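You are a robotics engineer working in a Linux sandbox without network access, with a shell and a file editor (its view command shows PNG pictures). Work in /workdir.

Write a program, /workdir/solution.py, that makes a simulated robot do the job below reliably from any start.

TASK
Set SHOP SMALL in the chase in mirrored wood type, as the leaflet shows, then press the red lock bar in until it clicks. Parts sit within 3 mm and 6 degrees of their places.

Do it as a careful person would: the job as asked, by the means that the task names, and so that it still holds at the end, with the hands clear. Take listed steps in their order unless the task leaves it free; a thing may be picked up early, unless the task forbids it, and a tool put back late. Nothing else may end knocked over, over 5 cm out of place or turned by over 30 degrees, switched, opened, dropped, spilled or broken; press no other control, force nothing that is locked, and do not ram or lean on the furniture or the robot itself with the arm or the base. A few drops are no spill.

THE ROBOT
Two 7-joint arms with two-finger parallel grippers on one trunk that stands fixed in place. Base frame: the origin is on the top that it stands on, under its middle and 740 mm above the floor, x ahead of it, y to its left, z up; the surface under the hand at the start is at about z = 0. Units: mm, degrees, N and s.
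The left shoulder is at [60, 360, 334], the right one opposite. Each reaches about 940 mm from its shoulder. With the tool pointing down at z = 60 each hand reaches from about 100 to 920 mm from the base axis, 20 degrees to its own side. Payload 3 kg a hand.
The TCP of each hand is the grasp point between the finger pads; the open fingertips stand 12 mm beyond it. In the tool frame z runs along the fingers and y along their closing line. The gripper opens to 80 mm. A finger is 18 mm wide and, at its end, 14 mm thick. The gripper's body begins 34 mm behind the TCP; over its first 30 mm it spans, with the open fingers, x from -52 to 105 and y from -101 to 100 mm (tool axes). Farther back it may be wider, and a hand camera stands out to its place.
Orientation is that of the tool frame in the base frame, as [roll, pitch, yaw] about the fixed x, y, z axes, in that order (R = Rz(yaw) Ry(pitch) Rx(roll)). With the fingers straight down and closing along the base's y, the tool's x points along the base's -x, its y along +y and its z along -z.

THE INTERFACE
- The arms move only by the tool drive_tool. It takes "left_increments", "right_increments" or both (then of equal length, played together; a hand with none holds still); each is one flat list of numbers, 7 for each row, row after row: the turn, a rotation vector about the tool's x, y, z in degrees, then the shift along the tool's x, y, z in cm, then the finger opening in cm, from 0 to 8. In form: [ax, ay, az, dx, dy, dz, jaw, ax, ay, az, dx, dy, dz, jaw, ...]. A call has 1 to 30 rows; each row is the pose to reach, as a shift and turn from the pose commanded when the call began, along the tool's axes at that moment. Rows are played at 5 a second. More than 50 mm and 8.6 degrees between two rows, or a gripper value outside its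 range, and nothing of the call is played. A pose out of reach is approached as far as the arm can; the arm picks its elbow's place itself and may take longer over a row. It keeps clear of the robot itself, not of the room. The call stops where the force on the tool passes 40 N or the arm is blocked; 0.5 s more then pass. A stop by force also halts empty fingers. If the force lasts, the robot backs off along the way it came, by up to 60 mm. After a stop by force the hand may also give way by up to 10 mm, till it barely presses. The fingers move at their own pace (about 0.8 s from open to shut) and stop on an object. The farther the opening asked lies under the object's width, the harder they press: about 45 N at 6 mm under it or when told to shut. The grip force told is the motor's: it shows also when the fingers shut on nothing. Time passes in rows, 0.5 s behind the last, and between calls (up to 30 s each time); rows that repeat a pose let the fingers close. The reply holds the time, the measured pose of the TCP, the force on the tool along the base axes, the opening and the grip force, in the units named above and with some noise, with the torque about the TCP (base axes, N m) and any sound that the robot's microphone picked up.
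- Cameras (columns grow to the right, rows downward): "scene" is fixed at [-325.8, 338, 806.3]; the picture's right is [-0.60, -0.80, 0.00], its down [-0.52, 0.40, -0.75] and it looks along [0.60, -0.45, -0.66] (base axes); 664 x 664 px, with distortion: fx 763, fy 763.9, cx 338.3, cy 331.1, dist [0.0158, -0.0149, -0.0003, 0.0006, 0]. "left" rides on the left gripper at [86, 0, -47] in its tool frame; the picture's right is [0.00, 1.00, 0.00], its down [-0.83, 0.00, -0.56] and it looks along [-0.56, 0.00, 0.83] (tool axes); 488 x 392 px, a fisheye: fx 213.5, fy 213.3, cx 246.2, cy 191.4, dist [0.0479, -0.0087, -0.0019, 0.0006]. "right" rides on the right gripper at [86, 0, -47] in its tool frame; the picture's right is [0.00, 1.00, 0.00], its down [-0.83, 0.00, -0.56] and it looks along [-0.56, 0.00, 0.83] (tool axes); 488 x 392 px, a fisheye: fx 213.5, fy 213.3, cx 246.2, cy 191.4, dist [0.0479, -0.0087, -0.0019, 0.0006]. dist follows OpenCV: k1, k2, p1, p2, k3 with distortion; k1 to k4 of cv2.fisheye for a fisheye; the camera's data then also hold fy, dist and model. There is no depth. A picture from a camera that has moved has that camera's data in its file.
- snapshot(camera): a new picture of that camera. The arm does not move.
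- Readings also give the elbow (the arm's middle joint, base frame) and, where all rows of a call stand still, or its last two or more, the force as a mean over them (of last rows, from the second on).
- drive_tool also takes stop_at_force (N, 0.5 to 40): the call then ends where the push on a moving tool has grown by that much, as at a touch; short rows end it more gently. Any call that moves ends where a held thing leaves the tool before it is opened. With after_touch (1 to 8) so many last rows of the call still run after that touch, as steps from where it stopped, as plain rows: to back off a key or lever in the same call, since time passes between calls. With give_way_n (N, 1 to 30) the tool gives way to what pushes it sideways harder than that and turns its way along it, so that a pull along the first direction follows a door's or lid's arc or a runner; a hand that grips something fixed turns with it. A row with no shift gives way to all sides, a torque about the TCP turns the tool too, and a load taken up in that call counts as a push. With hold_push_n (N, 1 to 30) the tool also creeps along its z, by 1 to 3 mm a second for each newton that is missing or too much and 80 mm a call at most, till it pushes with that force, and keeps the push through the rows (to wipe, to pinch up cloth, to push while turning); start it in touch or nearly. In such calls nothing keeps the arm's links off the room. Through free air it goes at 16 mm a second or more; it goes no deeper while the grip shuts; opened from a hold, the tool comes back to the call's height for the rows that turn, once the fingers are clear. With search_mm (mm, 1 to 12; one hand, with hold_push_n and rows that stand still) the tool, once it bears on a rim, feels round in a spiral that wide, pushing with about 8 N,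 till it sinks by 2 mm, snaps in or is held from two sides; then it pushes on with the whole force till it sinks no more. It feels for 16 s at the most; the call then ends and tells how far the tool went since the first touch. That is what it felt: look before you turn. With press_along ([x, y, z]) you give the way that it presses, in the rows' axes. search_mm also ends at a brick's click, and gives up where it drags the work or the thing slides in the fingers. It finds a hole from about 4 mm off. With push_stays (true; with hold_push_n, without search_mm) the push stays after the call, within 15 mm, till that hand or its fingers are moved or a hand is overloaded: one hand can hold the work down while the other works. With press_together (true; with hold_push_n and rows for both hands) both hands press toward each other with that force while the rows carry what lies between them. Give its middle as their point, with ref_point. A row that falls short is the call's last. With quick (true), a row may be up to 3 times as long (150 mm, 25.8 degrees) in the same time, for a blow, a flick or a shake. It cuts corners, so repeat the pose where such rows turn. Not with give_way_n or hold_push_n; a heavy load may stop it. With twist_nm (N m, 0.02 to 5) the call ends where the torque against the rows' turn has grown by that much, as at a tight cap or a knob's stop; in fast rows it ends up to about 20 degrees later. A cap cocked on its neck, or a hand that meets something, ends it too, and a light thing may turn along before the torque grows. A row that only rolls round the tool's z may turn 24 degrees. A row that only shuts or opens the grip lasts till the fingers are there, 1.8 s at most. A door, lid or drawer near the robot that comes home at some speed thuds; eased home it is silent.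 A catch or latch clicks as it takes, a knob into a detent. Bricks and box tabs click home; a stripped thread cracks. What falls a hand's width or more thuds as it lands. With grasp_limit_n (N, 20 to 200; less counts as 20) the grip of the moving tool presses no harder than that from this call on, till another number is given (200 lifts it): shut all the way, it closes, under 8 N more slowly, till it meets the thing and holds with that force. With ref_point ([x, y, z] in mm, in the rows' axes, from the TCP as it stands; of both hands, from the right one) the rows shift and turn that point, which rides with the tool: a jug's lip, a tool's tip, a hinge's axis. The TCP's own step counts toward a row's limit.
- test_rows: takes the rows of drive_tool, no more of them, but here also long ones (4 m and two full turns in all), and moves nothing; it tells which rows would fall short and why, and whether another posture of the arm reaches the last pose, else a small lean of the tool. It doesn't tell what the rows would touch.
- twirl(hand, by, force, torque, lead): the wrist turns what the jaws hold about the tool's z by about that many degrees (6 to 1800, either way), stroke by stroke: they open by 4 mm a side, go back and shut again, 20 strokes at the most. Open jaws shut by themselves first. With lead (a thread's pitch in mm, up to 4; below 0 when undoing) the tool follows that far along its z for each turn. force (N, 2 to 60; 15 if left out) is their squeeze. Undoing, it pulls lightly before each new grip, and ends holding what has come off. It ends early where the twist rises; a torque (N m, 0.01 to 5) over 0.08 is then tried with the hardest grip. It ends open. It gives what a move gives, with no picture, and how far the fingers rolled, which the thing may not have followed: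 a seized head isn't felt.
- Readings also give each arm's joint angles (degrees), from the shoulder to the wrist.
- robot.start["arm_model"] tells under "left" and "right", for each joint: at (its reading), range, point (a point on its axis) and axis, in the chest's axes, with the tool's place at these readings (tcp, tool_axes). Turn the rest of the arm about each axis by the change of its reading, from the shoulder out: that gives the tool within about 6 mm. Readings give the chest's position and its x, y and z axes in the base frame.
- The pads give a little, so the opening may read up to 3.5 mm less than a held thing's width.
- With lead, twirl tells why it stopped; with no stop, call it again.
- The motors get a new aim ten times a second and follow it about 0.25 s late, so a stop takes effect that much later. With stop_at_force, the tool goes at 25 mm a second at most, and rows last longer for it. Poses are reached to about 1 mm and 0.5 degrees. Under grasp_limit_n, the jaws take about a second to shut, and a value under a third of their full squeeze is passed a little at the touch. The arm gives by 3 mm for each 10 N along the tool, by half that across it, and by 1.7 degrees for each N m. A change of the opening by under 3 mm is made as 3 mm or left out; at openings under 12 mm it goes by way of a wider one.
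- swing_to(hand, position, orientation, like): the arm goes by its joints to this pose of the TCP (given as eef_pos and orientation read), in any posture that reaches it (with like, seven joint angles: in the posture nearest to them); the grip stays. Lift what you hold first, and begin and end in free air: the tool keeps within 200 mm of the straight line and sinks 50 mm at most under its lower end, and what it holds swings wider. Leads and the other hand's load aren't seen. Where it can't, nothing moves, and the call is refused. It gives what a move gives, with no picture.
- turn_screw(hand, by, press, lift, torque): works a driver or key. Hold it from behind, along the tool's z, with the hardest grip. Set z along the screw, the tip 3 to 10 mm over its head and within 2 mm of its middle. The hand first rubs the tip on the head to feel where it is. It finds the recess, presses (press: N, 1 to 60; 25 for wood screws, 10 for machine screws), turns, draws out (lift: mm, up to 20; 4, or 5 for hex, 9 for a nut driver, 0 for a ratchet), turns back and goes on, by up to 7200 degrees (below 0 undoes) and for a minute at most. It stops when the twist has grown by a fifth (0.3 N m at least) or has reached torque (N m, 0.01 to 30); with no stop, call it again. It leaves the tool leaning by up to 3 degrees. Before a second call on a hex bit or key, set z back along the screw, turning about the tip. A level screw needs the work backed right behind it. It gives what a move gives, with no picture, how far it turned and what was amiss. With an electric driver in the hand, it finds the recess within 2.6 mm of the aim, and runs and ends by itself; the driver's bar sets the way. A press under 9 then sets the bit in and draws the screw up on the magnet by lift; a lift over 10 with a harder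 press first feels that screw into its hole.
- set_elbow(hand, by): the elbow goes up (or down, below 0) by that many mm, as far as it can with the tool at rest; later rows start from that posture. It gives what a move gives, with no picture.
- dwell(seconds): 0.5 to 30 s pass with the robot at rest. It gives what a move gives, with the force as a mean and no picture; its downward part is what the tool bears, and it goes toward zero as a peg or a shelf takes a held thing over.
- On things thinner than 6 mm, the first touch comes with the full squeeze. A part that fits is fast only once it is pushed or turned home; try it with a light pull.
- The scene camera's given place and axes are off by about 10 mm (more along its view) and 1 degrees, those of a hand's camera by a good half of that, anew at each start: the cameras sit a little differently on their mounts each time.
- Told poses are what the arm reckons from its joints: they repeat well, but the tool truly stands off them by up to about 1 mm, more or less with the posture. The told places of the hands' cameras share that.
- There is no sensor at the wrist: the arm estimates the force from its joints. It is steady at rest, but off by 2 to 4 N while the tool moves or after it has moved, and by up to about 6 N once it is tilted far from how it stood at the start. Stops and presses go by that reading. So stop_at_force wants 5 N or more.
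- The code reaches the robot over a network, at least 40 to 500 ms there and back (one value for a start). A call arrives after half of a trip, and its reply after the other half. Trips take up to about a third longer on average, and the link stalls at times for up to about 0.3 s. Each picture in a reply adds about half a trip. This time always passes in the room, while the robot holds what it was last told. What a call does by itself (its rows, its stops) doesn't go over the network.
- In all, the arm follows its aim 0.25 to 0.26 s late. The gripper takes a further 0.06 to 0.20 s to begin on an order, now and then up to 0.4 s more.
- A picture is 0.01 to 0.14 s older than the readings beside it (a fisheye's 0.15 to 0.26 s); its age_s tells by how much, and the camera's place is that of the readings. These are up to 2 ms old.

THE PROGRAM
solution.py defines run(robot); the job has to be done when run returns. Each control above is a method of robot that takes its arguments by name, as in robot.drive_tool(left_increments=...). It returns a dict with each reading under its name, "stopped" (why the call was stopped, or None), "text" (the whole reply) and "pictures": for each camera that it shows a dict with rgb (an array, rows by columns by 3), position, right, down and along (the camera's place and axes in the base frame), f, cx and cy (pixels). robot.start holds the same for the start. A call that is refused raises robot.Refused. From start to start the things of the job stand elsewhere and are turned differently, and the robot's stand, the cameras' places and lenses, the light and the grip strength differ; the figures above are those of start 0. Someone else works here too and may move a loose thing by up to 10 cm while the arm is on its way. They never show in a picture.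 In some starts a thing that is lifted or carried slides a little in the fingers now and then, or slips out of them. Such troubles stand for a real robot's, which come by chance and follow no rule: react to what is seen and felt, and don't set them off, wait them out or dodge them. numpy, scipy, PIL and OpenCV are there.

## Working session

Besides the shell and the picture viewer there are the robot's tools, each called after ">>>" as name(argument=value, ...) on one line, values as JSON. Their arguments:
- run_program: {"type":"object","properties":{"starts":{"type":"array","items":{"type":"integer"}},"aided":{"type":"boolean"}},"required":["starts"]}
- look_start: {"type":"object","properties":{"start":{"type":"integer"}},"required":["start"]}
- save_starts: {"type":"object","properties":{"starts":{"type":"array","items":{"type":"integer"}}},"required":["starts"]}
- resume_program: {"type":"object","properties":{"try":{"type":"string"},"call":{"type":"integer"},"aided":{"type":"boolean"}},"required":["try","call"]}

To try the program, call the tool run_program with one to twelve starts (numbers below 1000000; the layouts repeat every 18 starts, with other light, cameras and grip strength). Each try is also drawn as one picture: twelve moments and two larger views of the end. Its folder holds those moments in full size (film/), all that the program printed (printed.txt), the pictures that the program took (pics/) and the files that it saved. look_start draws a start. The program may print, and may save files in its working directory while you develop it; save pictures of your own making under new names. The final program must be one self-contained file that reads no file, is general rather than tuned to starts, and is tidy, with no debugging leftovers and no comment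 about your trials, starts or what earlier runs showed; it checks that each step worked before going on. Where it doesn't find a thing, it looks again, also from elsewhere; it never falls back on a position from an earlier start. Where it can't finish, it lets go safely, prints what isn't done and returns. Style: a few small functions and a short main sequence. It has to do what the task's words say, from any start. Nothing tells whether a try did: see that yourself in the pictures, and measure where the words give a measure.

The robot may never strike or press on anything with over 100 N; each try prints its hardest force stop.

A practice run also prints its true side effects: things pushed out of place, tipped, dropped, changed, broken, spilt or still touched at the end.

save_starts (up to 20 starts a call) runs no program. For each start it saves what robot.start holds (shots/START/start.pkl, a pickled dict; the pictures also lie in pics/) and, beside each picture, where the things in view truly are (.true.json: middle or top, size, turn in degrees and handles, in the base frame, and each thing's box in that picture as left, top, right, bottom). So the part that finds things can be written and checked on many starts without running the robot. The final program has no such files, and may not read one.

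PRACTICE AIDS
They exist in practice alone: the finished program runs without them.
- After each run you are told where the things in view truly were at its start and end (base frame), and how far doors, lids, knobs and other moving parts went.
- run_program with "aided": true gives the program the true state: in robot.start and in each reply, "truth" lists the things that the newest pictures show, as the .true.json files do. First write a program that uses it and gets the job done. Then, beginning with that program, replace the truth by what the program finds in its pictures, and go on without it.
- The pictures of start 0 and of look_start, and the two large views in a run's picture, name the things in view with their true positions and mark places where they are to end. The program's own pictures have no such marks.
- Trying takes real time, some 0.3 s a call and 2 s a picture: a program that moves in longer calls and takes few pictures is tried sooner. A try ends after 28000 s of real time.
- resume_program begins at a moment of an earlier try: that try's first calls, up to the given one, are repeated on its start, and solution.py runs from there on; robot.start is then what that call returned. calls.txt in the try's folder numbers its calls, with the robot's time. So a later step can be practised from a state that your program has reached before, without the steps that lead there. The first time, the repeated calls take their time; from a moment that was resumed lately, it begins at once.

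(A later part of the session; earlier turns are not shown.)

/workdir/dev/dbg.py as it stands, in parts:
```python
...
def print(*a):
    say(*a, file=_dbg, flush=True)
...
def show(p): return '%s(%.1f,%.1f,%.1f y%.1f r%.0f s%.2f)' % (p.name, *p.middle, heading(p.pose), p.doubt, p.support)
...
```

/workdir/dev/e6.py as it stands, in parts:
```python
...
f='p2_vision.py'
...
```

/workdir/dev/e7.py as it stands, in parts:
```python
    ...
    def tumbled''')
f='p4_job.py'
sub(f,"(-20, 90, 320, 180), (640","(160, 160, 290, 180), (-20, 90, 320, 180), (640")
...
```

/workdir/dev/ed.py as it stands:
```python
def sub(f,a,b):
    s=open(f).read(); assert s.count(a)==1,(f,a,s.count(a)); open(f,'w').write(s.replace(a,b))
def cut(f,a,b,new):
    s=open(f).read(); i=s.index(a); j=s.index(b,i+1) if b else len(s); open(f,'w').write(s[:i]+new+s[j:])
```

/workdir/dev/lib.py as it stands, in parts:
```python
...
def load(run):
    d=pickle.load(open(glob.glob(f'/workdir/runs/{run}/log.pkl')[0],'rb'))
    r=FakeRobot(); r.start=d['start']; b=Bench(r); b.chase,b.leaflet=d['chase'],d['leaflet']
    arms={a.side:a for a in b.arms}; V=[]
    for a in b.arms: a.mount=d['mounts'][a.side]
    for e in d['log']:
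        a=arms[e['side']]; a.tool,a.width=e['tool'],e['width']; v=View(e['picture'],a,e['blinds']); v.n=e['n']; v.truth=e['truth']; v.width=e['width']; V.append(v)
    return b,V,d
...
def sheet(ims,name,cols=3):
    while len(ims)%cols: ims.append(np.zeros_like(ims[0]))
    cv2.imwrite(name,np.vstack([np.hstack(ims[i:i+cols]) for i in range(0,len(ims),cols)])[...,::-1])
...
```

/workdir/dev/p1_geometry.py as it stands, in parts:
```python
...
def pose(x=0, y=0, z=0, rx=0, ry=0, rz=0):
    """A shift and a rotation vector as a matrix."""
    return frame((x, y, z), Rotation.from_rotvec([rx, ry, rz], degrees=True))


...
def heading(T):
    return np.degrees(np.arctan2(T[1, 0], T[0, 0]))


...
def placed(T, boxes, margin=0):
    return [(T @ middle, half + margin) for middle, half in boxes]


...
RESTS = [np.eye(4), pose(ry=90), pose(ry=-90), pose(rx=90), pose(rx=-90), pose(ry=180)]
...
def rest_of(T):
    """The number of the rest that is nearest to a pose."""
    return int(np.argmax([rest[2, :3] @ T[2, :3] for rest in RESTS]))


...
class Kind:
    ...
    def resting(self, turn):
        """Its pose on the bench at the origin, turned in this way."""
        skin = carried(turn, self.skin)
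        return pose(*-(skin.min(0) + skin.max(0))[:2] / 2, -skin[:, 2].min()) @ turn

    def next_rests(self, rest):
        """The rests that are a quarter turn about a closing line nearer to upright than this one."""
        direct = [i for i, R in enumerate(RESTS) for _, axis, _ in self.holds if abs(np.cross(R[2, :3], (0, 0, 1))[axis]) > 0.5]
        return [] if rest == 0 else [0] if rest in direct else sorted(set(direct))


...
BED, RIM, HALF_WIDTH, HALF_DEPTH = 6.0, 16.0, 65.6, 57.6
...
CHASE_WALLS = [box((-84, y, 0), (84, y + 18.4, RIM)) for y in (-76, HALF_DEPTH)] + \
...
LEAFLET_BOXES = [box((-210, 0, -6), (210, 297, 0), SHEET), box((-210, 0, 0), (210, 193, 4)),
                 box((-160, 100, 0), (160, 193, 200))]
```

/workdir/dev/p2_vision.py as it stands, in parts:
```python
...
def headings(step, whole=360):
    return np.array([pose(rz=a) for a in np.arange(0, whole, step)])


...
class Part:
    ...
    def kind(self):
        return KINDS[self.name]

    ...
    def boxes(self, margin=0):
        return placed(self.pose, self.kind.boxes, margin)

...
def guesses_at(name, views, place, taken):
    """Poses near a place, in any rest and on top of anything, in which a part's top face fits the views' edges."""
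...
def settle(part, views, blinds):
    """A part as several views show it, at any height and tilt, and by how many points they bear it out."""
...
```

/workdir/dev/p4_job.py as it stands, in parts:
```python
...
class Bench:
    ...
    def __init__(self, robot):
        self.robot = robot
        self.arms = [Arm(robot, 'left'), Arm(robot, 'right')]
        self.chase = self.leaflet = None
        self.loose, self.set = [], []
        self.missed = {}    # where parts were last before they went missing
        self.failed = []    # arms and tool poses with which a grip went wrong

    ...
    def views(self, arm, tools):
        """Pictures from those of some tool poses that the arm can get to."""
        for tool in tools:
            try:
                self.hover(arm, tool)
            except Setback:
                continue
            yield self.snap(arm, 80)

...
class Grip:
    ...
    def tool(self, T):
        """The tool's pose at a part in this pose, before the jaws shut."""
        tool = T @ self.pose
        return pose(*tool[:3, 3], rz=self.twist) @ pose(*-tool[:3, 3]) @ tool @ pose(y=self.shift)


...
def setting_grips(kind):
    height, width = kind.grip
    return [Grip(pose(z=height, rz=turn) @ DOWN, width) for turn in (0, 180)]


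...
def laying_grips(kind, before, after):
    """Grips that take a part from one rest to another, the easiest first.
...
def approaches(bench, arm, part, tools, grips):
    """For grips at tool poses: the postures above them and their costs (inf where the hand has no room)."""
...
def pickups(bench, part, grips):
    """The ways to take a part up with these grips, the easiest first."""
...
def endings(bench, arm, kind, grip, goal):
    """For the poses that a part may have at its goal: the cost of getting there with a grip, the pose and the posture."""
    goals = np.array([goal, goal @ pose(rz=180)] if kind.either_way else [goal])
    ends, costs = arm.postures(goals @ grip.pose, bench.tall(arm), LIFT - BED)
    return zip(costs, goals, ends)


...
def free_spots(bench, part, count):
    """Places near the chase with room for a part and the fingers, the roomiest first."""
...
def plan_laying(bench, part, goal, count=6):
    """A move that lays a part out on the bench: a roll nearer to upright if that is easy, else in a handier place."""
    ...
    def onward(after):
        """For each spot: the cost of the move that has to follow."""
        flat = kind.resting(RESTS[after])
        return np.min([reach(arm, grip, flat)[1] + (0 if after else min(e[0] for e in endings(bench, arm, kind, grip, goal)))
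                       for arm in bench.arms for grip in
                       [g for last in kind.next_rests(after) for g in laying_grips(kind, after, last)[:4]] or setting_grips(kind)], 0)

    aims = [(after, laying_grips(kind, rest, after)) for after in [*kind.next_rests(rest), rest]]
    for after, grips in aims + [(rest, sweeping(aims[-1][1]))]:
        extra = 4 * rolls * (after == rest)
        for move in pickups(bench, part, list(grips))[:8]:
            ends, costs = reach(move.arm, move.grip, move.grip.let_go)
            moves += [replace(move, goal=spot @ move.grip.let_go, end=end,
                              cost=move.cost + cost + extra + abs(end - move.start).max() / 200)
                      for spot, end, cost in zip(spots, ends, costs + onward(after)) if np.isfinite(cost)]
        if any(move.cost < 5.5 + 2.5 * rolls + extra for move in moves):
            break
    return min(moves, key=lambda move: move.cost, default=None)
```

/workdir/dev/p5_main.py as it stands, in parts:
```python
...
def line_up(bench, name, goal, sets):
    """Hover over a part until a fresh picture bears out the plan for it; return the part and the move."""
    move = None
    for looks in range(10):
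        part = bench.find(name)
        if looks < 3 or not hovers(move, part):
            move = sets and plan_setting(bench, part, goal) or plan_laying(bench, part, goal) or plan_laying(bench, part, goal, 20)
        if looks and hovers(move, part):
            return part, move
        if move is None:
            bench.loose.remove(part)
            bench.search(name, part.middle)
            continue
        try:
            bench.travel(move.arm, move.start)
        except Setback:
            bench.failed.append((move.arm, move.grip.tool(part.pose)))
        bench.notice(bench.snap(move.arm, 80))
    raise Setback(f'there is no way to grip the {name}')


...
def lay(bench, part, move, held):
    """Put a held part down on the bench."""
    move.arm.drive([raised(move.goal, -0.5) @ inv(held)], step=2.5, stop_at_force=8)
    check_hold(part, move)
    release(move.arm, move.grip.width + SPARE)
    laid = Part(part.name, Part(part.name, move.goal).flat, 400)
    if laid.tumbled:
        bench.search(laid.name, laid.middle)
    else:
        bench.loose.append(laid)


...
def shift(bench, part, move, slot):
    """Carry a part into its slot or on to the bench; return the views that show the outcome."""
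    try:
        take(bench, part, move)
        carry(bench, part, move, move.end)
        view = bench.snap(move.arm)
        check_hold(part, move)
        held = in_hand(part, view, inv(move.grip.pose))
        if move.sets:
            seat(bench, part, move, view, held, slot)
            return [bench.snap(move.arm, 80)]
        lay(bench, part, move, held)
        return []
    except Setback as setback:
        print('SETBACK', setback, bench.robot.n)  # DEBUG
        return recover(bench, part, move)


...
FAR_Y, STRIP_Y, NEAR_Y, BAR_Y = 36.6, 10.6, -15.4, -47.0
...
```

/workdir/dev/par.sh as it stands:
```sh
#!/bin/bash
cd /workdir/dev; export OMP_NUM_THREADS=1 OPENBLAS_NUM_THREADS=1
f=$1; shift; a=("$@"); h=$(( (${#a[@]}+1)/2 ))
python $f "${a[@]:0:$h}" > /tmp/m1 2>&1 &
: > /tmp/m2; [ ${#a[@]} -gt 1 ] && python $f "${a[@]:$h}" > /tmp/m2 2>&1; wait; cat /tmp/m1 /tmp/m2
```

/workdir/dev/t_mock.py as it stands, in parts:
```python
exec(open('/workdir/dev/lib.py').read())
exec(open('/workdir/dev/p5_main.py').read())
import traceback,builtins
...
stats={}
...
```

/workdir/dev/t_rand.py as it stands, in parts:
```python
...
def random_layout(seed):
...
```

```bash
cd /workdir/dev; cat > t_a.py <<'E'
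exec(open('/workdir/dev/t_rand.py').read())
P=builtins.print
s=int(sys.argv[1]); out=[]; stats.update(deg=0,n=0); b=random_layout(s)
b.loose=[p for p in b.loose if p.name=='bar']; part=b.loose[0]; goal=b.chase@pose(0,BAR_Y,BED); kind=part.kind
for k in range(3):
    t=time.time(); m=plan_laying(b,part,goal); P(show(part),m.arm.side,'%.1f'%m.cost,rest_of(m.goal),m.goal[:2,3],'%.0fs'%(time.time()-t))
    F=free_spots(b,part,6); spots=np.array([spot @ turn for spot in F for turn in headings(45)])
    def reach(arm, grip, T): return approaches(b, arm, part, spots @ T @ grip.pose, [Grip(grip.pose, grip.width)] * len(spots))
    on=np.min([reach(a,g,np.eye(4))[1]+min(e[0] for e in endings(b,a,kind,g,goal)) for a in b.arms for g in setting_grips(kind)],0)
    P([f[:2,3] for f in F]); P('onward',on)
    for mv in pickups(b,part,laying_grips(kind,3,0))[:4]: P('  roll',mv.arm.side,'%.1f'%mv.cost,reach(mv.arm,mv.grip,mv.grip.let_go)[1])
    part.pose=Part('bar',m.goal).flat
E
timeout 400 python t_a.py 11
```

```text
bar(544,-313 y-8) right 6.4 3 [ 488.6 -335. ] 6s
[array([ 437.2, -496. ]), array([ 373.3, -559.4]), array([ 501. , -432.6]), array([ 352.5, -453.3]), array([ 416.3, -389.9]), array([ 501.3, -347.7])]
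onward [ 7.9  7.9  7.9  7.9  7.9  7.9  7.9  7.9  8.1  8.1  8.   8.   8.1  8.1  8.   8.   7.8  7.8  7.8  7.8  7.8  7.8  7.8  7.8  inf  inf 12.3 12.7  inf  inf 12.3 12.7  8.2
  8.2  8.2  8.2  8.2  8.2  8.2  8.2  7.8  7.8  7.8  7.8  7.8  7.8  7.8  7.8]
  roll right 2.6 [3.5 5.6 6.2 3.6 2.8 2.6 2.5 2.7 4.  inf 5.3 3.3 2.7 2.5 2.6 2.9 3.2 4.8 inf 4.  2.9 2.6 2.5 2.7 3.6 inf inf 4.1 2.8 2.6 2.5 2.7 3.2 5.  inf 4.4 3.  2.6 2.5 2.6 3.1 4.3
 inf 4.4 3.1 2.6 2.5 2.7]
  roll right 2.9 [3.5 5.7 6.2 3.7 2.8 2.6 2.6 2.8 4.  inf 5.3 3.3 2.7 2.5 2.6 2.9 3.2 4.9 inf 4.  2.9 2.6 2.6 2.7 3.6 inf inf 4.1 2.8 2.6 2.6 2.7 3.2 5.  inf 4.4 3.  2.6 2.5 2.7 3.1 4.3
 inf 4.5 3.1 2.6 2.5 2.7]
  roll right 4.6 [2.6 4.9 3.9 1.9 1.1 0.9 1.  2.1 4.1 5.6 3.4 1.7 1.1 0.9 1.1 2.6 2.4 2.8 4.6 2.1 1.2 0.9 0.9 1.8 3.5 4.7 5.5 2.8 1.4 1.  1.  1.6 2.8 7.  6.4 2.7 1.4 1.  0.9 1.3 2.5 3.2
 5.3 2.  1.3 1.  0.9 1.5]
bar(501,-348 y45) right 6.2 3 [ 488.6 -335. ] 5s
[array([ 437.2, -496. ]), array([ 373.3, -559.4]), array([ 501. , -432.6]), array([ 352.5, -453.3]), array([ 416.3, -389.9]), array([ 501.3, -347.7])]
onward [ 7.9  7.9  7.9  7.9  7.9  7.9  7.9  7.9  8.1  8.1  8.   8.   8.1  8.1  8.   8.   7.8  7.8  7.8  7.8  7.8  7.8  7.8  7.8  inf  inf 12.3 12.7  inf  inf 12.3 12.7  8.2
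  8.2  8.2  8.2  8.2  8.2  8.2  8.2  7.8  7.8  7.8  7.8  7.8  7.8  7.8  7.8]
  roll right 2.3 [3.5 5.6 6.2 3.6 2.8 2.6 2.5 2.7 4.  inf 5.3 3.3 2.7 2.5 2.6 2.9 3.2 4.8 inf 4.  2.9 2.6 2.5 2.7 3.6 inf inf 4.1 2.8 2.6 2.5 2.7 3.2 5.  inf 4.4 3.  2.6 2.5 2.6 3.1 4.3
 inf 4.4 3.1 2.6 2.5 2.7]
  roll right 2.6 [3.5 5.7 6.2 3.7 2.8 2.6 2.6 2.8 4.  inf 5.3 3.3 2.7 2.5 2.6 2.9 3.2 4.9 inf 4.  2.9 2.6 2.6 2.7 3.6 inf inf 4.1 2.8 2.6 2.6 2.7 3.2 5.  inf 4.4 3.  2.6 2.5 2.7 3.1 4.3
 inf 4.5 3.1 2.6 2.5 2.7]
  roll right 4.0 [2.6 4.9 3.9 1.9 1.1 0.9 1.  2.1 4.1 5.6 3.4 1.7 1.1 0.9 1.1 2.6 2.4 2.8 4.6 2.1 1.2 0.9 0.9 1.8 3.5 4.7 5.5 2.8 1.4 1.  1.  1.6 2.8 7.  6.4 2.7 1.4 1.  0.9 1.3 2.5 3.2
 5.3 2.  1.3 1.  0.9 1.5]
bar(501,-348 y45) right 6.2 3 [ 488.6 -335. ] 5s
[array([ 437.2, -496. ]), array([ 373.3, -559.4]), array([ 501. , -432.6]), array([ 352.5, -453.3]), array([ 416.3, -389.9]), array([ 501.3, -347.7])]
onward [ 7.9  7.9  7.9  7.9  7.9  7.9  7.9  7.9  8.1  8.1  8.   8.   8.1  8.1  8.   8.   7.8  7.8  7.8  7.8  7.8  7.8  7.8  7.8  inf  inf 12.3 12.7  inf  inf 12.3 12.7  8.2
  8.2  8.2  8.2  8.2  8.2  8.2  8.2  7.8  7.8  7.8  7.8  7.8  7.8  7.8  7.8]
  roll right 2.3 [3.5 5.6 6.2 3.6 2.8 2.6 2.5 2.7 4.  inf 5.3 3.3 2.7 2.5 2.6 2.9 3.2 4.8 inf 4.  2.9 2.6 2.5 2.7 3.6 inf inf 4.1 2.8 2.6 2.5 2.7 3.2 5.  inf 4.4 3.  2.6 2.5 2.6 3.1 4.3
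 inf 4.4 3.1 2.6 2.5 2.7]
  roll right 2.6 [3.5 5.7 6.2 3.7 2.8 2.6 2.6 2.8 4.  inf 5.3 3.3 2.7 2.5 2.6 2.9 3.2 4.9 inf 4.  2.9 2.6 2.6 2.7 3.6 inf inf 4.1 2.8 2.6 2.6 2.7 3.2 5.  inf 4.4 3.  2.6 2.5 2.7 3.1 4.3
 inf 4.5 3.1 2.6 2.5 2.7]
  roll right 4.0 [2.6 4.9 3.9 1.9 1.1 0.9 1.  2.1 4.1 5.6 3.4 1.7 1.1 0.9 1.1 2.6 2.4 2.8 4.6 2.1 1.2 0.9 0.9 1.8 3.5 4.7 5.5 2.8 1.4 1.  1.  1.6 2.8 7.  6.4 2.7 1.4 1.  0.9 1.3 2.5 3.2
 5.3 2.  1.3 1.  0.9 1.5]
```

```bash
cd /workdir/dev; cat > /tmp/e.py <<'E'
exec(open('ed.py').read())
cut('p4_job.py',"        flat = kind.resting(RESTS[after])\n        return np.min([reach","    aims =","""        grips = [g for last in kind.next_rests(after) for g in laying_grips(kind, after, last)[:4]] or setting_grips(kind)
        return np.min([reach(arm, grip, kind.resting(RESTS[after]))[1]
                       + (0 if after else np.log1p(min(e[0] for e in endings(bench, arm, kind, grip, goal))))
                       for arm in bench.arms for grip in grips], axis=0)

""")
sub('p4_job.py',"extra = 4 * rolls * (after == rest)","extra = (4 + 2 * bench.laid.count(part.name)) * rolls * (after == rest)")
sub('p4_job.py',"        self.failed = []","        self.laid = []      # the names of the parts that were laid out anew\n        self.failed = []")
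sub('p5_main.py',"    laid = Part(part.name, Part(","    bench.laid.append(part.name)\n    laid = Part(part.name, Part(")
E
python /tmp/e.py; (./par.sh t_rand.py 11 29 47 65 83 30 31 32 40 41 42 43 44 45 46 48 > /tmp/r1 2>&1 &) ; sleep 560; cat /tmp/m1 /tmp/m2 | grep -v "^slow\|^left\|^right" | cut -c1-250
```

```text
11 ok Sl*0>0:0 Sl*0>0:3(-15,0) Hl*0>0:6(0,12) Pr*0>0:2 blr*0>0:1 stl*0>0:6 Al*0>0:2 Ll*0>0:2 Ll*0>0:2 bar*3>0:6 | 114s
29 ok Hr*0>0:6 Pl*0>0:2 Sr*0>0:1 Al*0>0:3 Ll*0>0:3(-15,0) Ll*0>0:1 bar*3>3:5 bar*3>0:6 | 130s
47 ok Sl*0>0:1 Hl*0>0:1 Ol*0>0:3 Pl*0>0:-1 Sr*0>0:2 Mr*0>0:10(-30,0) Al*0>0:0 Ll*0>0:5 bar*3>0:5 | 170s
40 ok Hr*0>0:-0 Pr*0>0:5 str*0>0:7(15,0) Sr*0>0:2 Ll*0>0:2 Lr*0>0:-1 bal*3>3:4 bal*3>0:3 | 87s
41 ok Hr*0>0:2 Pl*0>0:5 Sr*0>0:2(-15,0) bal*3>0:3 | 58s
42 ok stl*0>0:3 Ar*0>0:-0 bal*3>0:3 | 30s
43 ok Hr*0>0:1 Ol*0>0:-0 stl*0>0:1 Sl*0>0:7 Mr*0>0:-1 bar*3>0:4 | 62s
44 ok Hr*0>0:-0 Pr*0>0:2 bll*0>0:3(-15,0) Sl*0>0:1 Ll*0>0:5 bar*3>3:5 bar*3>0:4 | 73s
45 ok Sr*0>0:1 stl*0>0:1 Mr*0>0:-0 bal*3>3:5 bal*3>0:3 | 43s
46 ok Hr*0>0:1 bll*0>0:0 stl*0>0:4(-15,0) Ar*0>0:-1 Lr*0>0:4(-15,-12) bal*3>3:4 bal*3>0:3 | 104s
48 ok Sl*0>0:2 Or*0>0:0 bal*3>0:3 | 28s
```

```bash
cd /workdir/dev; pkill -f t_rand.py; cat > t_a.py <<'E'
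exec(open('lib.py').read())
run=sys.argv[1]; k=int(sys.argv[2])
b,V,d=load(run)
S=pickle.load(open(f'/workdir/runs/{run}/drops.pkl','rb'))[k]
W=[V[i] for i in S['views']]
known=[Part(n,T) for n,T in S['known']]
blinds=placed(b.leaflet,LEAFLET_BOXES,6)+placed(b.chase,CHASE_WALLS)
taken=[x for p in known for x in p.boxes()]
def tilt(T): return np.degrees(np.arccos(np.clip((T@inv(RESTS[rest_of(T)]))[2,2],-1,1)))
R=[]
for g in guesses_at(S['name'],W,S['spot'],taken):
    p,pts=settle(g,W,blinds+taken); R.append((pts,p.support,g,p))
for pts,s,g,p in sorted(R,key=lambda r:(-r[0],-r[1]))[:4]: print(rest_of(g.pose),g.middle,'%.0f'%heading(g.pose),'->',p.middle,'s%.2f t%.0f pts %.0f'%(p.support,tilt(p.pose),pts))
sheet([v.lens['rgb'] for v in [V[S['views'][0]-1]]+W],'/tmp/a.png',2)
E
python t_a.py 029_start15 0; grep -n "take\|search" ../runs/029_start15/dbg.txt | cut -c1-150 | sed -n 7,14p
```

```text
0 [132.  272.6  12.5] 38 -> [131.2 273.5  11.1] s0.86 t6 pts 28
0 [132.  272.6  12.5] -143 -> [131.2 273.5  11.1] s0.86 t6 pts 27
5 [ 49.5 269.6  12.5] -98 -> [ 47.4 275.5   5.6] s0.59 t11 pts -0
5 [ 49.5 269.6  12.5] 82 -> [ 47.4 275.5   5.6] s0.59 t11 pts -0
34:#188 take strip(374.1,-392.0,9.2 y168.2 r248 s0.83) right 0.6 lean 0 0 0 SET w10
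42:#279 search S [ 73.5 241.1  11.5] 3 views from 41 None true [([132.0, 275.0, 12.0], 37.0, 0)]
44:#373 search S [100 315] 0 views from 66 None true []
46:#387 search S [100 105] 4 views from 66 S(131.5,273.8,11.5 y36.0 r300 s0.83) rest 0 true [([132.0, 275.0, 12.0], 37.0, 0)]
47:#391 take S(131.5,273.8,11.5 y36.0 r300 s0.83) right 4.5 lean 30 0 0 LAY 0>0 [361.8 209.9   0. ] w24
49:#411 take S(360.6,192.7,11.5 y-0.3 r157 s0.98) left -1.3 lean 0 0 0 SET w42
55:#431 take M(174.9,-138.6,11.5 y-178.2 r209 s0.85) left -1.7 lean 0 0 0 SET w42
61:#450 take A(176.3,-247.4,11.5 y-75.0 r358 s0.58) left 1.7 lean 7 0 0 LAY 0>0 [301.3 120.2   0. ] w31
```

View /tmp/a.png

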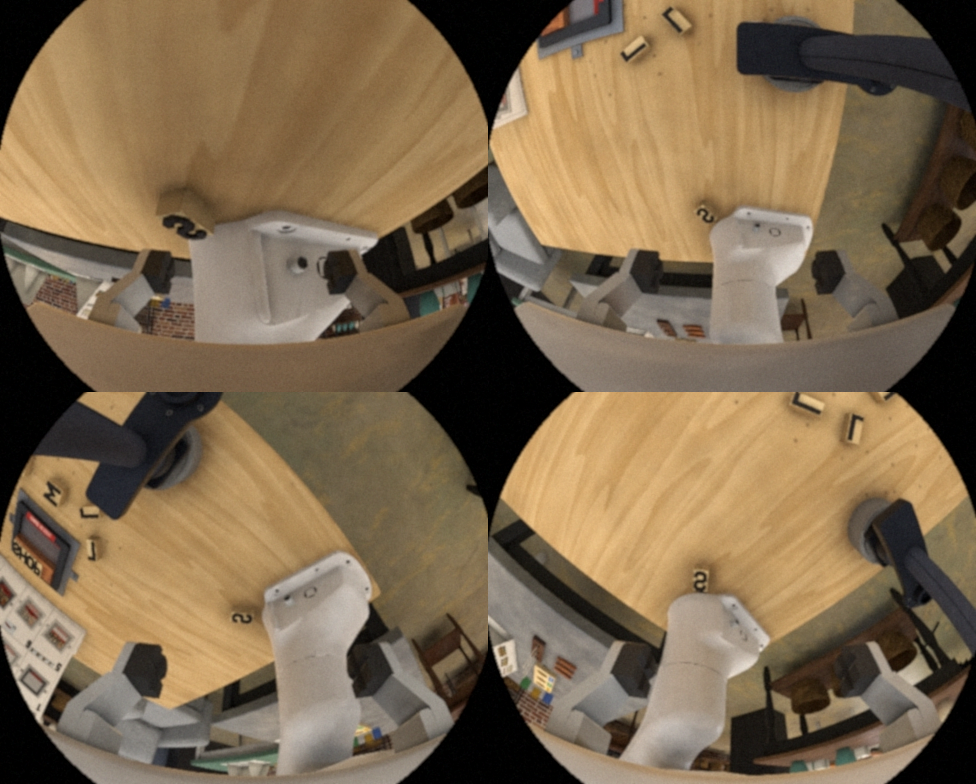

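```bash
cd /workdir/dev; cat > /tmp/e.py <<'E'
exec(open('ed.py').read())
sub('p5_main.py',"""        except Setback:
            bench.failed.append((move.arm, move.grip.tool(part.pose)))
""","""        except Setback as setback:
            print('NO TRAVEL', setback)  # DEBUG
            bench.failed += [(move.arm, move.grip.tool(part.pose))] * 2
""")
sub('p5_main.py',"for looks in range(10):","for looks in range(12):")
E
python /tmp/e.py; ./mk.sh p1_geometry.py p2_vision.py p3_arm.py p4_job.py p5_main.py dbg.py x_job.py; cat > sum.sh <<'E'
#!/bin/bash
# notable lines of a batch of tries
cd /workdir/runs; for d in $1_*; do echo "== $d"; grep "search\|SETBACK\|False$\|NO TRAVEL\|LAY [1245]\|LAY [0-5]>[1245]\|Error\|Setback\|passed 40\|blocked" $d/dbg.txt | sed 's/: stopped (.* hand): the held thing left the tool; the commanded pose is now the measured one/ DROP/; s/views from/v/' | cut -c1-170; done
E
chmod +x sum.sh
```

```text
built
```

>>> run_program(starts=[18,19,20,21,22,23,24,25,26,27,28,29], aided=true)

```text
start 18: the program ran to its end; ended at 782 s after 425 calls; force stops 0; side effects: none; picture: runs/030_start18/film.png
truly, at the start (base frame, mm): type letter s middle [154.0, 72.0, 12.0], turned -139.0 degrees; type letter h middle [566.0, 221.0, 12.0], turned -111.0 degrees; type letter o middle [283.0, 16.0, 12.0], turned -52.0 degrees; type letter p middle [397.0, 154.0, 12.0], turned -87.0 degrees; type letter s middle [404.0, 13.0, 12.0], turned 56.0 degrees; type letter m middle [562.0, 155.0, 12.0], turned 139.0 degrees; type letter a middle [236.0, -219.0, 12.0], turned -84.0 degrees; type letter l middle [136.0, 157.0, 12.0], turned 152.0 degrees; type letter l middle [320.0, 227.0, 12.0], turned -82.0 degrees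; spacing block middle [300.0, -401.0, 9.0], turned -155.0 degrees; spacing strip middle [256.0, -299.0, 9.0], turned -171.0 degrees; lock bar middle [577.0, -453.0, 10.0], turned 119.0 degrees; type setting leaflet middle [605.0, -124.0, 133.0], turned -81.0 degrees
truly, at the end (base frame, mm): type letter s middle [364.0, -204.0, 18.0], turned 90.0 degrees; type letter h middle [417.0, -178.0, 18.0], turned -90.0 degrees; type letter o middle [417.0, -151.0, 18.0], turned -90.0 degrees; type letter p middle [417.0, -126.0, 18.0], turned -90.0 degrees; type letter s middle [416.0, -204.0, 18.0], turned 90.0 degrees; type letter m middle [364.0, -174.0, 18.0], turned -90.0 degrees; type letter a middle [364.0, -140.0, 18.0], turned -90.0 degrees; type letter l middle [364.0, -94.0, 18.0], turned -90.0 degrees; type letter l middle [364.0, -115.0, 18.0], turned -90.0 degrees; spacing block middle [416.0, -100.0, 15.0], turned 90.0 degrees; spacing strip middle [390.0, -150.0, 15.0], turned -90.0 degrees; lock bar middle [333.0, -150.0, 24.0], turned -90.0 degrees; type setting leaflet middle [605.0, -124.0, 133.0], turned -81.0 degrees
DONE
cpu 55 searches 0 chase [ 380.2 -149.8    0. ] -90.1

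start 19: the program ran to its end; ended at 764 s after 440 calls; force stops 1, the hardest at 52 N; side effects: none; picture: runs/030_start19/film.png
truly, at the start (base frame, mm): type letter s middle [246.0, 0.0, 12.0], turned -5.0 degrees; type letter h middle [303.0, 168.0, 12.0], turned -132.0 degrees; type letter o middle [373.0, 241.0, 12.0], turned 105.0 degrees; type letter p middle [460.0, 165.0, 12.0], turned 60.0 degrees; type letter s middle [596.0, 150.0, 12.0], turned -56.0 degrees; type letter m middle [456.0, 33.0, 12.0], turned -105.0 degrees; type letter a middle [230.0, 126.0, 12.0], turned -9.0 degrees; type letter l middle [393.0, 117.0, 12.0], turned 95.0 degrees; type letter l middle [336.0, 66.0, 12.0], turned 145.0 degrees; spacing block middle [236.0, -285.0, 9.0], turned 15.0 degrees; spacing strip middle [284.0, -476.0, 9.0], turned -98.0 degrees; lock bar middle [181.0, -154.0, 10.0], turned 46.0 degrees; type setting leaflet middle [633.0, -114.0, 133.0], turned -86.0 degrees
truly, at the end (base frame, mm): type letter s middle [416.0, -154.0, 18.0], turned -90.0 degrees; type letter h middle [416.0, -128.0, 18.0], turned -90.0 degrees; type letter o middle [416.0, -101.0, 18.0], turned 90.0 degrees; type letter p middle [416.0, -76.0, 18.0], turned -90.0 degrees; type letter s middle [364.0, -154.0, 18.0], turned -90.0 degrees; type letter m middle [364.0, -124.0, 18.0], turned -90.0 degrees; type letter a middle [364.0, -91.0, 18.0], turned -90.0 degrees; type letter l middle [364.0, -44.0, 18.0], turned -90.0 degrees; type letter l middle [364.0, -65.0, 18.0], turned -90.0 degrees; spacing block middle [416.0, -50.0, 15.0], turned 90.0 degrees; spacing strip middle [390.0, -100.0, 15.0], turned -90.0 degrees; lock bar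 middle [333.0, -100.0, 24.0], turned -90.0 degrees; type setting leaflet middle [633.0, -114.0, 133.0], turned -86.0 degrees
DONE
cpu 54 searches 0 chase [ 380.  -100.9    0. ] -90.1

start 20: the program ran to its end; ended at 809 s after 424 calls; force stops 0; side effects: none; picture: runs/030_start20/film.png
truly, at the start (base frame, mm): type letter s middle [489.0, 232.0, 12.0], turned -3.0 degrees; type letter o middle [213.0, 325.0, 12.0], turned 37.0 degrees; type letter p middle [233.0, 30.0, 12.0], turned 144.0 degrees; type letter s middle [427.0, 234.0, 12.0], turned 167.0 degrees; type letter m middle [468.0, 137.0, 12.0], turned -161.0 degrees; type letter a middle [509.0, 11.0, 12.0], turned 171.0 degrees; type letter l middle [416.0, 59.0, 12.0], turned 177.0 degrees; type letter l middle [225.0, 109.0, 12.0], turned -141.0 degrees; spacing block middle [478.0, -252.0, 9.0], turned -154.0 degrees; spacing strip middle [201.0, -300.0, 9.0], turned 11.0 degrees; lock bar middle [185.0, -166.0, 10.0], turned -14.0 degrees; type setting leaflet middle [650.0, -51.0, 133.0], turned -91.0 degrees
truly, at the end (base frame, mm): type letter s middle [364.0, -154.0, 18.0], turned -90.0 degrees; type letter h middle [416.0, -128.0, 18.0], turned -90.0 degrees; type letter o middle [416.0, -101.0, 18.0], turned -90.0 degrees; type letter p middle [416.0, -76.0, 18.0], turned -90.0 degrees; type letter s middle [416.0, -154.0, 18.0], turned 90.0 degrees; type letter m middle [364.0, -124.0, 18.0], turned -90.0 degrees; type letter a middle [364.0, -91.0, 18.0], turned -90.0 degrees; type letter l middle [364.0, -66.0, 18.0], turned -90.0 degrees; type letter l middle [364.0, -45.0, 18.0], turned -90.0 degrees; spacing block middle [416.0, -50.0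, 15.0], turned -90.0 degrees; spacing strip middle [390.0, -100.0, 15.0], turned -90.0 degrees; lock bar middle [333.0, -100.0, 24.0], turned -90.0 degrees; type setting leaflet middle [650.0, -51.0, 133.0], turned -91.0 degrees
DONE
cpu 61 searches 1 chase [379.7 -99.6   0. ] -90.0

start 21: the program ran to its end; ended at 642 s after 361 calls; force stops 0; side effects: none; picture: runs/030_start21/film.png
truly, at the start (base frame, mm): type letter s middle [514.0, 273.0, 12.0], turned 50.0 degrees; type letter h middle [426.0, 333.0, 12.0], turned -21.0 degrees; type letter o middle [233.0, 119.0, 12.0], turned 73.0 degrees; type letter p middle [398.0, 412.0, 12.0], turned -52.0 degrees; type letter s middle [280.0, 316.0, 12.0], turned -180.0 degrees; type letter m middle [424.0, 228.0, 12.0], turned 159.0 degrees; type letter a middle [197.0, -70.0, 12.0], turned 30.0 degrees; type letter l middle [259.0, 245.0, 12.0], turned -173.0 degrees; type letter l middle [343.0, 157.0, 12.0], turned -178.0 degrees; spacing block middle [478.0, -306.0, 9.0], turned -125.0 degrees; spacing strip middle [395.0, -265.0, 9.0], turned -84.0 degrees; lock bar middle [167.0, -191.0, 10.0], turned -50.0 degrees; type setting leaflet middle [615.0, -8.0, 133.0], turned -89.0 degrees
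truly, at the end (base frame, mm): type letter s middle [416.0, -54.0, 18.0], turned 90.0 degrees; type letter h middle [416.0, -28.0, 18.0], turned -90.0 degrees; type letter o middle [416.0, -1.0, 18.0], turned 90.0 degrees; type letter p middle [416.0, 24.0, 18.0], turned -90.0 degrees; type letter s middle [280.0, 316.0, 12.0], turned -180.0 degrees; type letter m middle [424.0, 228.0, 12.0], turned 159.0 degrees; type letter a middle [197.0, -70.0, 12.0], turned 30.0 degrees; type letter l middle [259.0, 245.0, 12.0], turned -173.0 degrees; type letter l middle [343.0, 157.0, 12.0], turned -178.0 degrees; spacing block middle [515.0, -383.0, 9.0], turned -122.0 degrees; spacing strip middle [395.0, -265.0, 9.0], turned -84.0 degrees; lock bar middle [167.0, -191.0, 10.0], turned -50.0 degrees; type setting leaflet middle [615.0, -8.0, 133.0], turned -89.0 degrees
FAILED Setback('there is no way to grip the block')
cpu 95 searches 11 chase [380.   -0.6   0. ] -90.2

start 22: the program ran to its end; ended at 783 s after 408 calls; force stops 0; side effects: none; picture: runs/030_start22/film.png
truly, at the start (base frame, mm): type letter h middle [386.0, 73.0, 12.0], turned 58.0 degrees; type letter o middle [211.0, -34.0, 12.0], turned 163.0 degrees; type letter p middle [440.0, 185.0, 12.0], turned -140.0 degrees; type letter s middle [314.0, 244.0, 12.0], turned 87.0 degrees; type letter m middle [210.0, 62.0, 12.0], turned -25.0 degrees; type letter a middle [252.0, 331.0, 12.0], turned 140.0 degrees; type letter l middle [379.0, 362.0, 12.0], turned -152.0 degrees; type letter l middle [243.0, 133.0, 12.0], turned -87.0 degrees; spacing block middle [247.0, -439.0, 9.0], turned 4.0 degrees; spacing strip middle [192.0, -203.0, 9.0], turned -98.0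 degrees; lock bar middle [439.0, -285.0, 10.0], turned 105.0 degrees; type setting leaflet middle [596.0, -9.0, 133.0], turned -91.0 degrees
truly, at the end (base frame, mm): type letter s middle [366.0, -104.0, 18.0], turned 90.0 degrees; type letter h middle [366.0, -78.0, 18.0], turned 90.0 degrees; type letter o middle [366.0, -51.0, 18.0], turned 90.0 degrees; type letter p middle [366.0, -26.0, 18.0], turned -90.0 degrees; type letter s middle [314.0, -104.0, 18.0], turned 90.0 degrees; type letter m middle [314.0, -74.0, 18.0], turned -90.0 degrees; type letter a middle [314.0, -40.0, 18.0], turned -90.0 degrees; type letter l middle [314.0, 6.0, 18.0], turned -90.0 degrees; type letter l middle [314.0, -15.0, 18.0], turned -90.0 degrees; spacing block middle [366.0, 0.0, 15.0], turned -90.0 degrees; spacing strip middle [340.0, -50.0, 15.0], turned -90.0 degrees; lock bar middle [283.0, -50.0, 24.0], turned -90.0 degrees; type setting leaflet middle [596.0, -9.0, 133.0], turned -91.0 degrees
DONE
cpu 60 searches 0 chase [330.1 -49.7   0. ] -90.1

start 23: the program ran to its end; ended at 800 s after 436 calls; force stops 0; side effects: none; picture: runs/030_start23/film.png
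truly, at the start (base frame, mm): type letter s middle [297.0, 439.0, 12.0], turned -145.0 degrees; type letter h middle [214.0, 299.0, 12.0], turned 157.0 degrees; type letter o middle [326.0, 296.0, 12.0], turned 122.0 degrees; type letter p middle [195.0, 14.0, 12.0], turned 121.0 degrees; type letter s middle [374.0, 369.0, 12.0], turned -33.0 degrees; type letter m middle [466.0, 146.0, 12.0], turned -22.0 degrees; type letter a middle [239.0, 132.0, 12.0], turned -10.0 degrees; type letter l middle [292.0, 124.0, 12.0], turned 165.0 degrees; type letter l middle [272.0, 38.0, 12.0], turned 0.0 degrees; spacing block middle [562.0, -235.0, 9.0], turned -78.0 degrees; spacing strip middle [447.0, -170.0, 9.0], turned 40.0 degrees; lock bar middle [332.0, -166.0, 10.0], turned 102.0 degrees; type setting leaflet middle [648.0, 55.0, 133.0], turned -91.0 degrees
truly, at the end (base frame, mm): type letter s middle [365.0, -54.0, 18.0], turned 90.0 degrees; type letter h middle [417.0, -28.0, 18.0], turned -90.0 degrees; type letter o middle [417.0, -1.0, 18.0], turned 90.0 degrees; type letter p middle [417.0, 24.0, 18.0], turned -90.0 degrees; type letter s middle [417.0, -54.0, 18.0], turned -90.0 degrees; type letter m middle [365.0, -24.0, 18.0], turned -90.0 degrees; type letter a middle [364.0, 10.0, 18.0], turned -90.0 degrees; type letter l middle [364.0, 56.0, 18.0], turned -90.0 degrees; type letter l middle [364.0, 36.0, 18.0], turned -90.0 degrees; spacing block middle [417.0, 50.0, 15.0], turned -90.0 degrees; spacing strip middle [390.0, 0.0, 15.0], turned 90.0 degrees; lock bar middle [333.0, 0.0, 24.0], turned 90.0 degrees; type setting leaflet middle [648.0, 55.0, 133.0], turned -91.0 degrees
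DONE
cpu 52 searches 2 chase [379.8  -0.5   0. ] -90.1

start 24: the program ran to its end; ended at 927 s after 507 calls; force stops 0; side effects: none; picture: runs/030_start24/film.png
truly, at the start (base frame, mm): type letter s middle [172.0, 192.0, 12.0], turned 61.0 degrees; type letter h middle [296.0, 286.0, 12.0], turned 75.0 degrees; type letter o middle [364.0, 109.0, 12.0], turned 53.0 degrees; type letter p middle [172.0, 70.0, 12.0], turned 171.0 degrees; type letter s middle [103.0, 232.0, 12.0], turned -149.0 degrees; type letter m middle [270.0, 79.0, 12.0], turned -4.0 degrees; type letter a middle [121.0, -66.0, 12.0], turned 129.0 degrees; type letter l middle [189.0, 367.0, 12.0], turned -23.0 degrees; type letter l middle [376.0, 414.0, 12.0], turned 111.0 degrees; spacing block middle [285.0, -234.0, 9.0], turned 109.0 degrees; spacing strip middle [333.0, -342.0, 9.0], turned -83.0 degrees; lock bar middle [83.0, -219.0, 10.0], turned -69.0 degrees; type setting leaflet middle [591.0, -35.0, 133.0], turned -90.0 degrees
truly, at the end (base frame, mm): type letter s middle [367.0, -104.0, 18.0], turned 90.0 degrees; type letter h middle [367.0, -78.0, 18.0], turned 90.0 degrees; type letter o middle [367.0, -51.0, 18.0], turned 90.0 degrees; type letter p middle [367.0, -26.0, 18.0], turned -90.0 degrees; type letter s middle [315.0, -104.0, 18.0], turned 90.0 degrees; type letter m middle [314.0, -74.0, 18.0], turned -90.0 degrees; type letter a middle [314.0, -41.0, 18.0], turned -90.0 degrees; type letter l middle [314.0, -15.0, 18.0], turned -90.0 degrees; type letter l middle [314.0, 5.0, 18.0], turned -90.0 degrees; spacing block middle [367.0, 0.0, 15.0], turned 90.0 degrees; spacing strip middle [340.0, -50.0, 15.0], turned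 -90.0 degrees; lock bar middle [283.0, -50.0, 24.0], turned -90.0 degrees; type setting leaflet middle [591.0, -35.0, 133.0], turned -90.0 degrees
DONE
cpu 77 searches 0 chase [329.8 -49.9   0. ] -90.0

start 25: the program ran to its end; ended at 730 s after 420 calls; force stops 0; side effects: none; picture: runs/030_start25/film.png
truly, at the start (base frame, mm): type letter s middle [421.0, 323.0, 12.0], turned 109.0 degrees; type letter h middle [279.0, 340.0, 12.0], turned -67.0 degrees; type letter o middle [461.0, 220.0, 12.0], turned -104.0 degrees; type letter p middle [153.0, 78.0, 12.0], turned 157.0 degrees; type letter s middle [491.0, 11.0, 12.0], turned -161.0 degrees; type letter m middle [584.0, 316.0, 12.0], turned 52.0 degrees; type letter a middle [184.0, 263.0, 12.0], turned 134.0 degrees; type letter l middle [530.0, 373.0, 12.0], turned -3.0 degrees; type letter l middle [340.0, 232.0, 12.0], turned 9.0 degrees; spacing block middle [474.0, -342.0, 9.0], turned -126.0 degrees; spacing strip middle [421.0, -236.0, 9.0], turned -106.0 degrees; lock bar middle [207.0, -94.0, 10.0], turned 95.0 degrees; type setting leaflet middle [646.0, 21.0, 133.0], turned -87.0 degrees
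truly, at the end (base frame, mm): type letter s middle [364.0, -54.0, 18.0], turned 90.0 degrees; type letter h middle [416.0, -28.0, 18.0], turned 90.0 degrees; type letter o middle [417.0, -1.0, 18.0], turned -90.0 degrees; type letter p middle [417.0, 24.0, 18.0], turned -90.0 degrees; type letter s middle [416.0, -54.0, 18.0], turned 90.0 degrees; type letter m middle [364.0, -24.0, 18.0], turned -90.0 degrees; type letter a middle [364.0, 10.0, 18.0], turned -90.0 degrees; type letter l middle [364.0, 56.0, 18.0], turned -90.0 degrees; type letter l middle [364.0, 35.0, 18.0], turned -90.0 degrees; spacing block middle [417.0, 50.0, 15.0], turned -90.0 degrees; spacing strip middle [390.0, 0.0, 15.0], turned -90.0 degrees; lock bar middle [333.0, 0.0, 24.0], turned -90.0 degrees; type setting leaflet middle [646.0, 21.0, 133.0], turned -87.0 degrees
DONE
cpu 55 searches 0 chase [380.1   0.    0. ] -90.1

start 26: the program ran to its end; ended at 2004 s after 1094 calls; force stops 1, the hardest at 69 N; side effects: none; picture: runs/030_start26/film.png
truly, at the start (base frame, mm): type letter s middle [205.0, 75.0, 12.0], turned 105.0 degrees; type letter h middle [307.0, 204.0, 12.0], turned 6.0 degrees; type letter o middle [112.0, 207.0, 12.0], turned 156.0 degrees; type letter p middle [466.0, 298.0, 12.0], turned -161.0 degrees; type letter s middle [318.0, 36.0, 12.0], turned 87.0 degrees; type letter m middle [99.0, 77.0, 12.0], turned 32.0 degrees; type letter a middle [168.0, -60.0, 12.0], turned -125.0 degrees; type letter l middle [445.0, -48.0, 12.0], turned 150.0 degrees; type letter l middle [417.0, 212.0, 12.0], turned -84.0 degrees; spacing block middle [467.0, -225.0, 9.0], turned 110.0 degrees; spacing strip middle [197.0, -436.0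, 9.0], turned 110.0 degrees; lock bar middle [270.0, -266.0, 10.0], turned -121.0 degrees; type setting leaflet middle [582.0, 37.0, 133.0], turned -90.0 degrees
truly, at the end (base frame, mm): type letter s middle [314.0, -154.0, 18.0], turned 90.0 degrees; type letter h middle [366.0, -128.0, 18.0], turned -90.0 degrees; type letter o middle [367.0, -101.0, 18.0], turned 90.0 degrees; type letter p middle [367.0, -76.0, 18.0], turned -90.0 degrees; type letter s middle [366.0, -154.0, 18.0], turned 90.0 degrees; type letter m middle [314.0, -124.0, 18.0], turned -90.0 degrees; type letter a middle [314.0, -90.0, 18.0], turned -90.0 degrees; type letter l middle [314.0, -64.0, 18.0], turned -90.0 degrees; type letter l middle [315.0, -44.0, 18.0], turned -90.0 degrees; spacing block middle [366.0, -50.0, 15.0], turned 90.0 degrees; spacing strip middle [340.0, -100.0, 15.0], turned -90.0 degrees; lock bar middle [283.0, -100.0, 24.0], turned 90.0 degrees; type setting leaflet middle [582.0, 37.0, 133.0], turned -90.0 degrees
DONE
cpu 269 searches 16 chase [ 329.8 -100.     0. ] -90.1

start 27: the program ran to its end; ended at 800 s after 457 calls; force stops 0; side effects: none; picture: runs/030_start27/film.png
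truly, at the start (base frame, mm): type letter s middle [223.0, 225.0, 12.0], turned 41.0 degrees; type letter h middle [342.0, 140.0, 12.0], turned -112.0 degrees; type letter o middle [192.0, 315.0, 12.0], turned 133.0 degrees; type letter p middle [420.0, 183.0, 12.0], turned 133.0 degrees; type letter m middle [571.0, 209.0, 12.0], turned -103.0 degrees; type letter a middle [294.0, 366.0, 12.0], turned 157.0 degrees; type letter l middle [260.0, 92.0, 12.0], turned 46.0 degrees; type letter l middle [381.0, 333.0, 12.0], turned 109.0 degrees; spacing block middle [278.0, -236.0, 9.0], turned 2.0 degrees; spacing strip middle [432.0, -143.0, 9.0], turned 89.0 degrees; type setting leaflet middle [601.0, -48.0, 133.0], turned -89.0 degrees
truly, at the end (base frame, mm): type letter s middle [315.0, -104.0, 18.0], turned 90.0 degrees; type letter h middle [367.0, -78.0, 18.0], turned -90.0 degrees; type letter o middle [367.0, -51.0, 18.0], turned 90.0 degrees; type letter p middle [367.0, -26.0, 18.0], turned -90.0 degrees; type letter s middle [367.0, -104.0, 18.0], turned -90.0 degrees; type letter m middle [314.0, -74.0, 18.0], turned -90.0 degrees; type letter a middle [314.0, -40.0, 18.0], turned -90.0 degrees; type letter l middle [314.0, -14.0, 18.0], turned -90.0 degrees; type letter l middle [314.0, 6.0, 18.0], turned -90.0 degrees; spacing block middle [366.0, 0.0, 15.0], turned 90.0 degrees; spacing strip middle [340.0, -49.0, 15.0], turned 90.0 degrees; lock bar middle [283.0, -50.0, 24.0], turned -90.0 degrees; type setting leaflet middle [601.0, -48.0, 133.0], turned -89.0 degrees
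DONE
cpu 78 searches 0 chase [330.5 -49.3   0. ] -89.8

start 28: the program ran to its end; ended at 1119 s after 629 calls; force stops 0; side effects: none; picture: runs/030_start28/film.png
truly, at the start (base frame, mm): type letter s middle [350.0, 199.0, 12.0], turned -142.0 degrees; type letter h middle [458.0, 127.0, 12.0], turned 35.0 degrees; type letter o middle [226.0, 234.0, 12.0], turned 71.0 degrees; type letter p middle [507.0, -114.0, 12.0], turned -172.0 degrees; type letter s middle [250.0, -78.0, 12.0], turned 66.0 degrees; type letter m middle [461.0, 380.0, 12.0], turned 101.0 degrees; type letter a middle [185.0, -41.0, 12.0], turned 155.0 degrees; type letter l middle [172.0, 399.0, 12.0], turned 158.0 degrees; type letter l middle [176.0, 301.0, 12.0], turned 60.0 degrees; spacing block middle [408.0, -164.0, 9.0], turned 94.0 degrees; spacing strip middle [390.0, -275.0, 9.0], turned 138.0 degrees; lock bar middle [278.0, 24.0, 11.0], turned 90.0 degrees; type setting leaflet middle [645.0, -1.0, 133.0], turned -90.0 degrees
truly, at the end (base frame, mm): type letter s middle [364.0, -54.0, 18.0], turned -90.0 degrees; type letter h middle [417.0, -28.0, 18.0], turned 90.0 degrees; type letter o middle [417.0, -1.0, 18.0], turned 90.0 degrees; type letter p middle [417.0, 24.0, 18.0], turned -90.0 degrees; type letter s middle [416.0, -54.0, 18.0], turned 90.0 degrees; type letter m middle [364.0, -24.0, 18.0], turned -90.0 degrees; type letter a middle [364.0, 9.0, 18.0], turned -90.0 degrees; type letter l middle [364.0, 55.0, 18.0], turned -90.0 degrees; type letter l middle [364.0, 35.0, 18.0], turned -90.0 degrees; spacing block middle [417.0, 50.0, 15.0], turned 90.0 degrees; spacing strip middle [390.0, 0.0, 15.0], turned 90.0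 degrees; lock bar middle [333.0, 0.0, 24.0], turned -90.0 degrees; type setting leaflet middle [645.0, -1.0, 133.0], turned -90.0 degrees
DONE
cpu 110 searches 4 chase [380.2   0.1   0. ] -90.0

start 29: the program crashed; ended at 320 s after 92 calls; force stops 0; side effects: none; picture: runs/030_start29/film.png
truly, at the start (base frame, mm): type letter s middle [111.0, -208.0, 12.0], turned -126.0 degrees; type letter o middle [312.0, -36.0, 12.0], turned -47.0 degrees; type letter p middle [166.0, 158.0, 12.0], turned 63.0 degrees; type letter s middle [224.0, -21.0, 12.0], turned 30.0 degrees; type letter m middle [24.0, -96.0, 12.0], turned 36.0 degrees; type letter a middle [132.0, 15.0, 12.0], turned -7.0 degrees; type letter l middle [118.0, -73.0, 12.0], turned 142.0 degrees; type letter l middle [20.0, 191.0, 12.0], turned -130.0 degrees; spacing block middle [428.0, -173.0, 9.0], turned 9.0 degrees; spacing strip middle [244.0, -332.0, 9.0], turned -43.0 degrees; lock bar middle [305.0, -471.0, 10.0], turned -126.0 degrees; type setting leaflet middle [452.0, 28.0, 133.0], turned -45.0 degrees
truly, at the end (base frame, mm): type letter s middle [111.0, -208.0, 12.0], turned -126.0 degrees; type letter o middle [312.0, -36.0, 12.0], turned -47.0 degrees; type letter p middle [166.0, 158.0, 12.0], turned 63.0 degrees; type letter s middle [224.0, -21.0, 12.0], turned 30.0 degrees; type letter m middle [24.0, -96.0, 12.0], turned 36.0 degrees; type letter a middle [132.0, 15.0, 12.0], turned -7.0 degrees; type letter l middle [118.0, -73.0, 12.0], turned 142.0 degrees; type letter l middle [20.0, 191.0, 12.0], turned -130.0 degrees; spacing block middle [428.0, -173.0, 9.0], turned 9.0 degrees; spacing strip middle [244.0, -332.0, 9.0],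 turned -43.0 degrees; lock bar middle [305.0, -471.0, 10.0], turned -126.0 degrees
FAILED Setback("the chase or the leaflet can't be found")
Traceback (most recent call last):
  File "solution.py", line 1519, in run
    say('cpu %.0f' % time.process_time(), 'searches', len(SEARCHES), 'chase', bench.chase[:3, 3], '%.1f' % heading(bench.chase))
                                                                              ~~~~~~~~~~~^^^^^^^
TypeError: 'NoneType' object is not subscriptable
```

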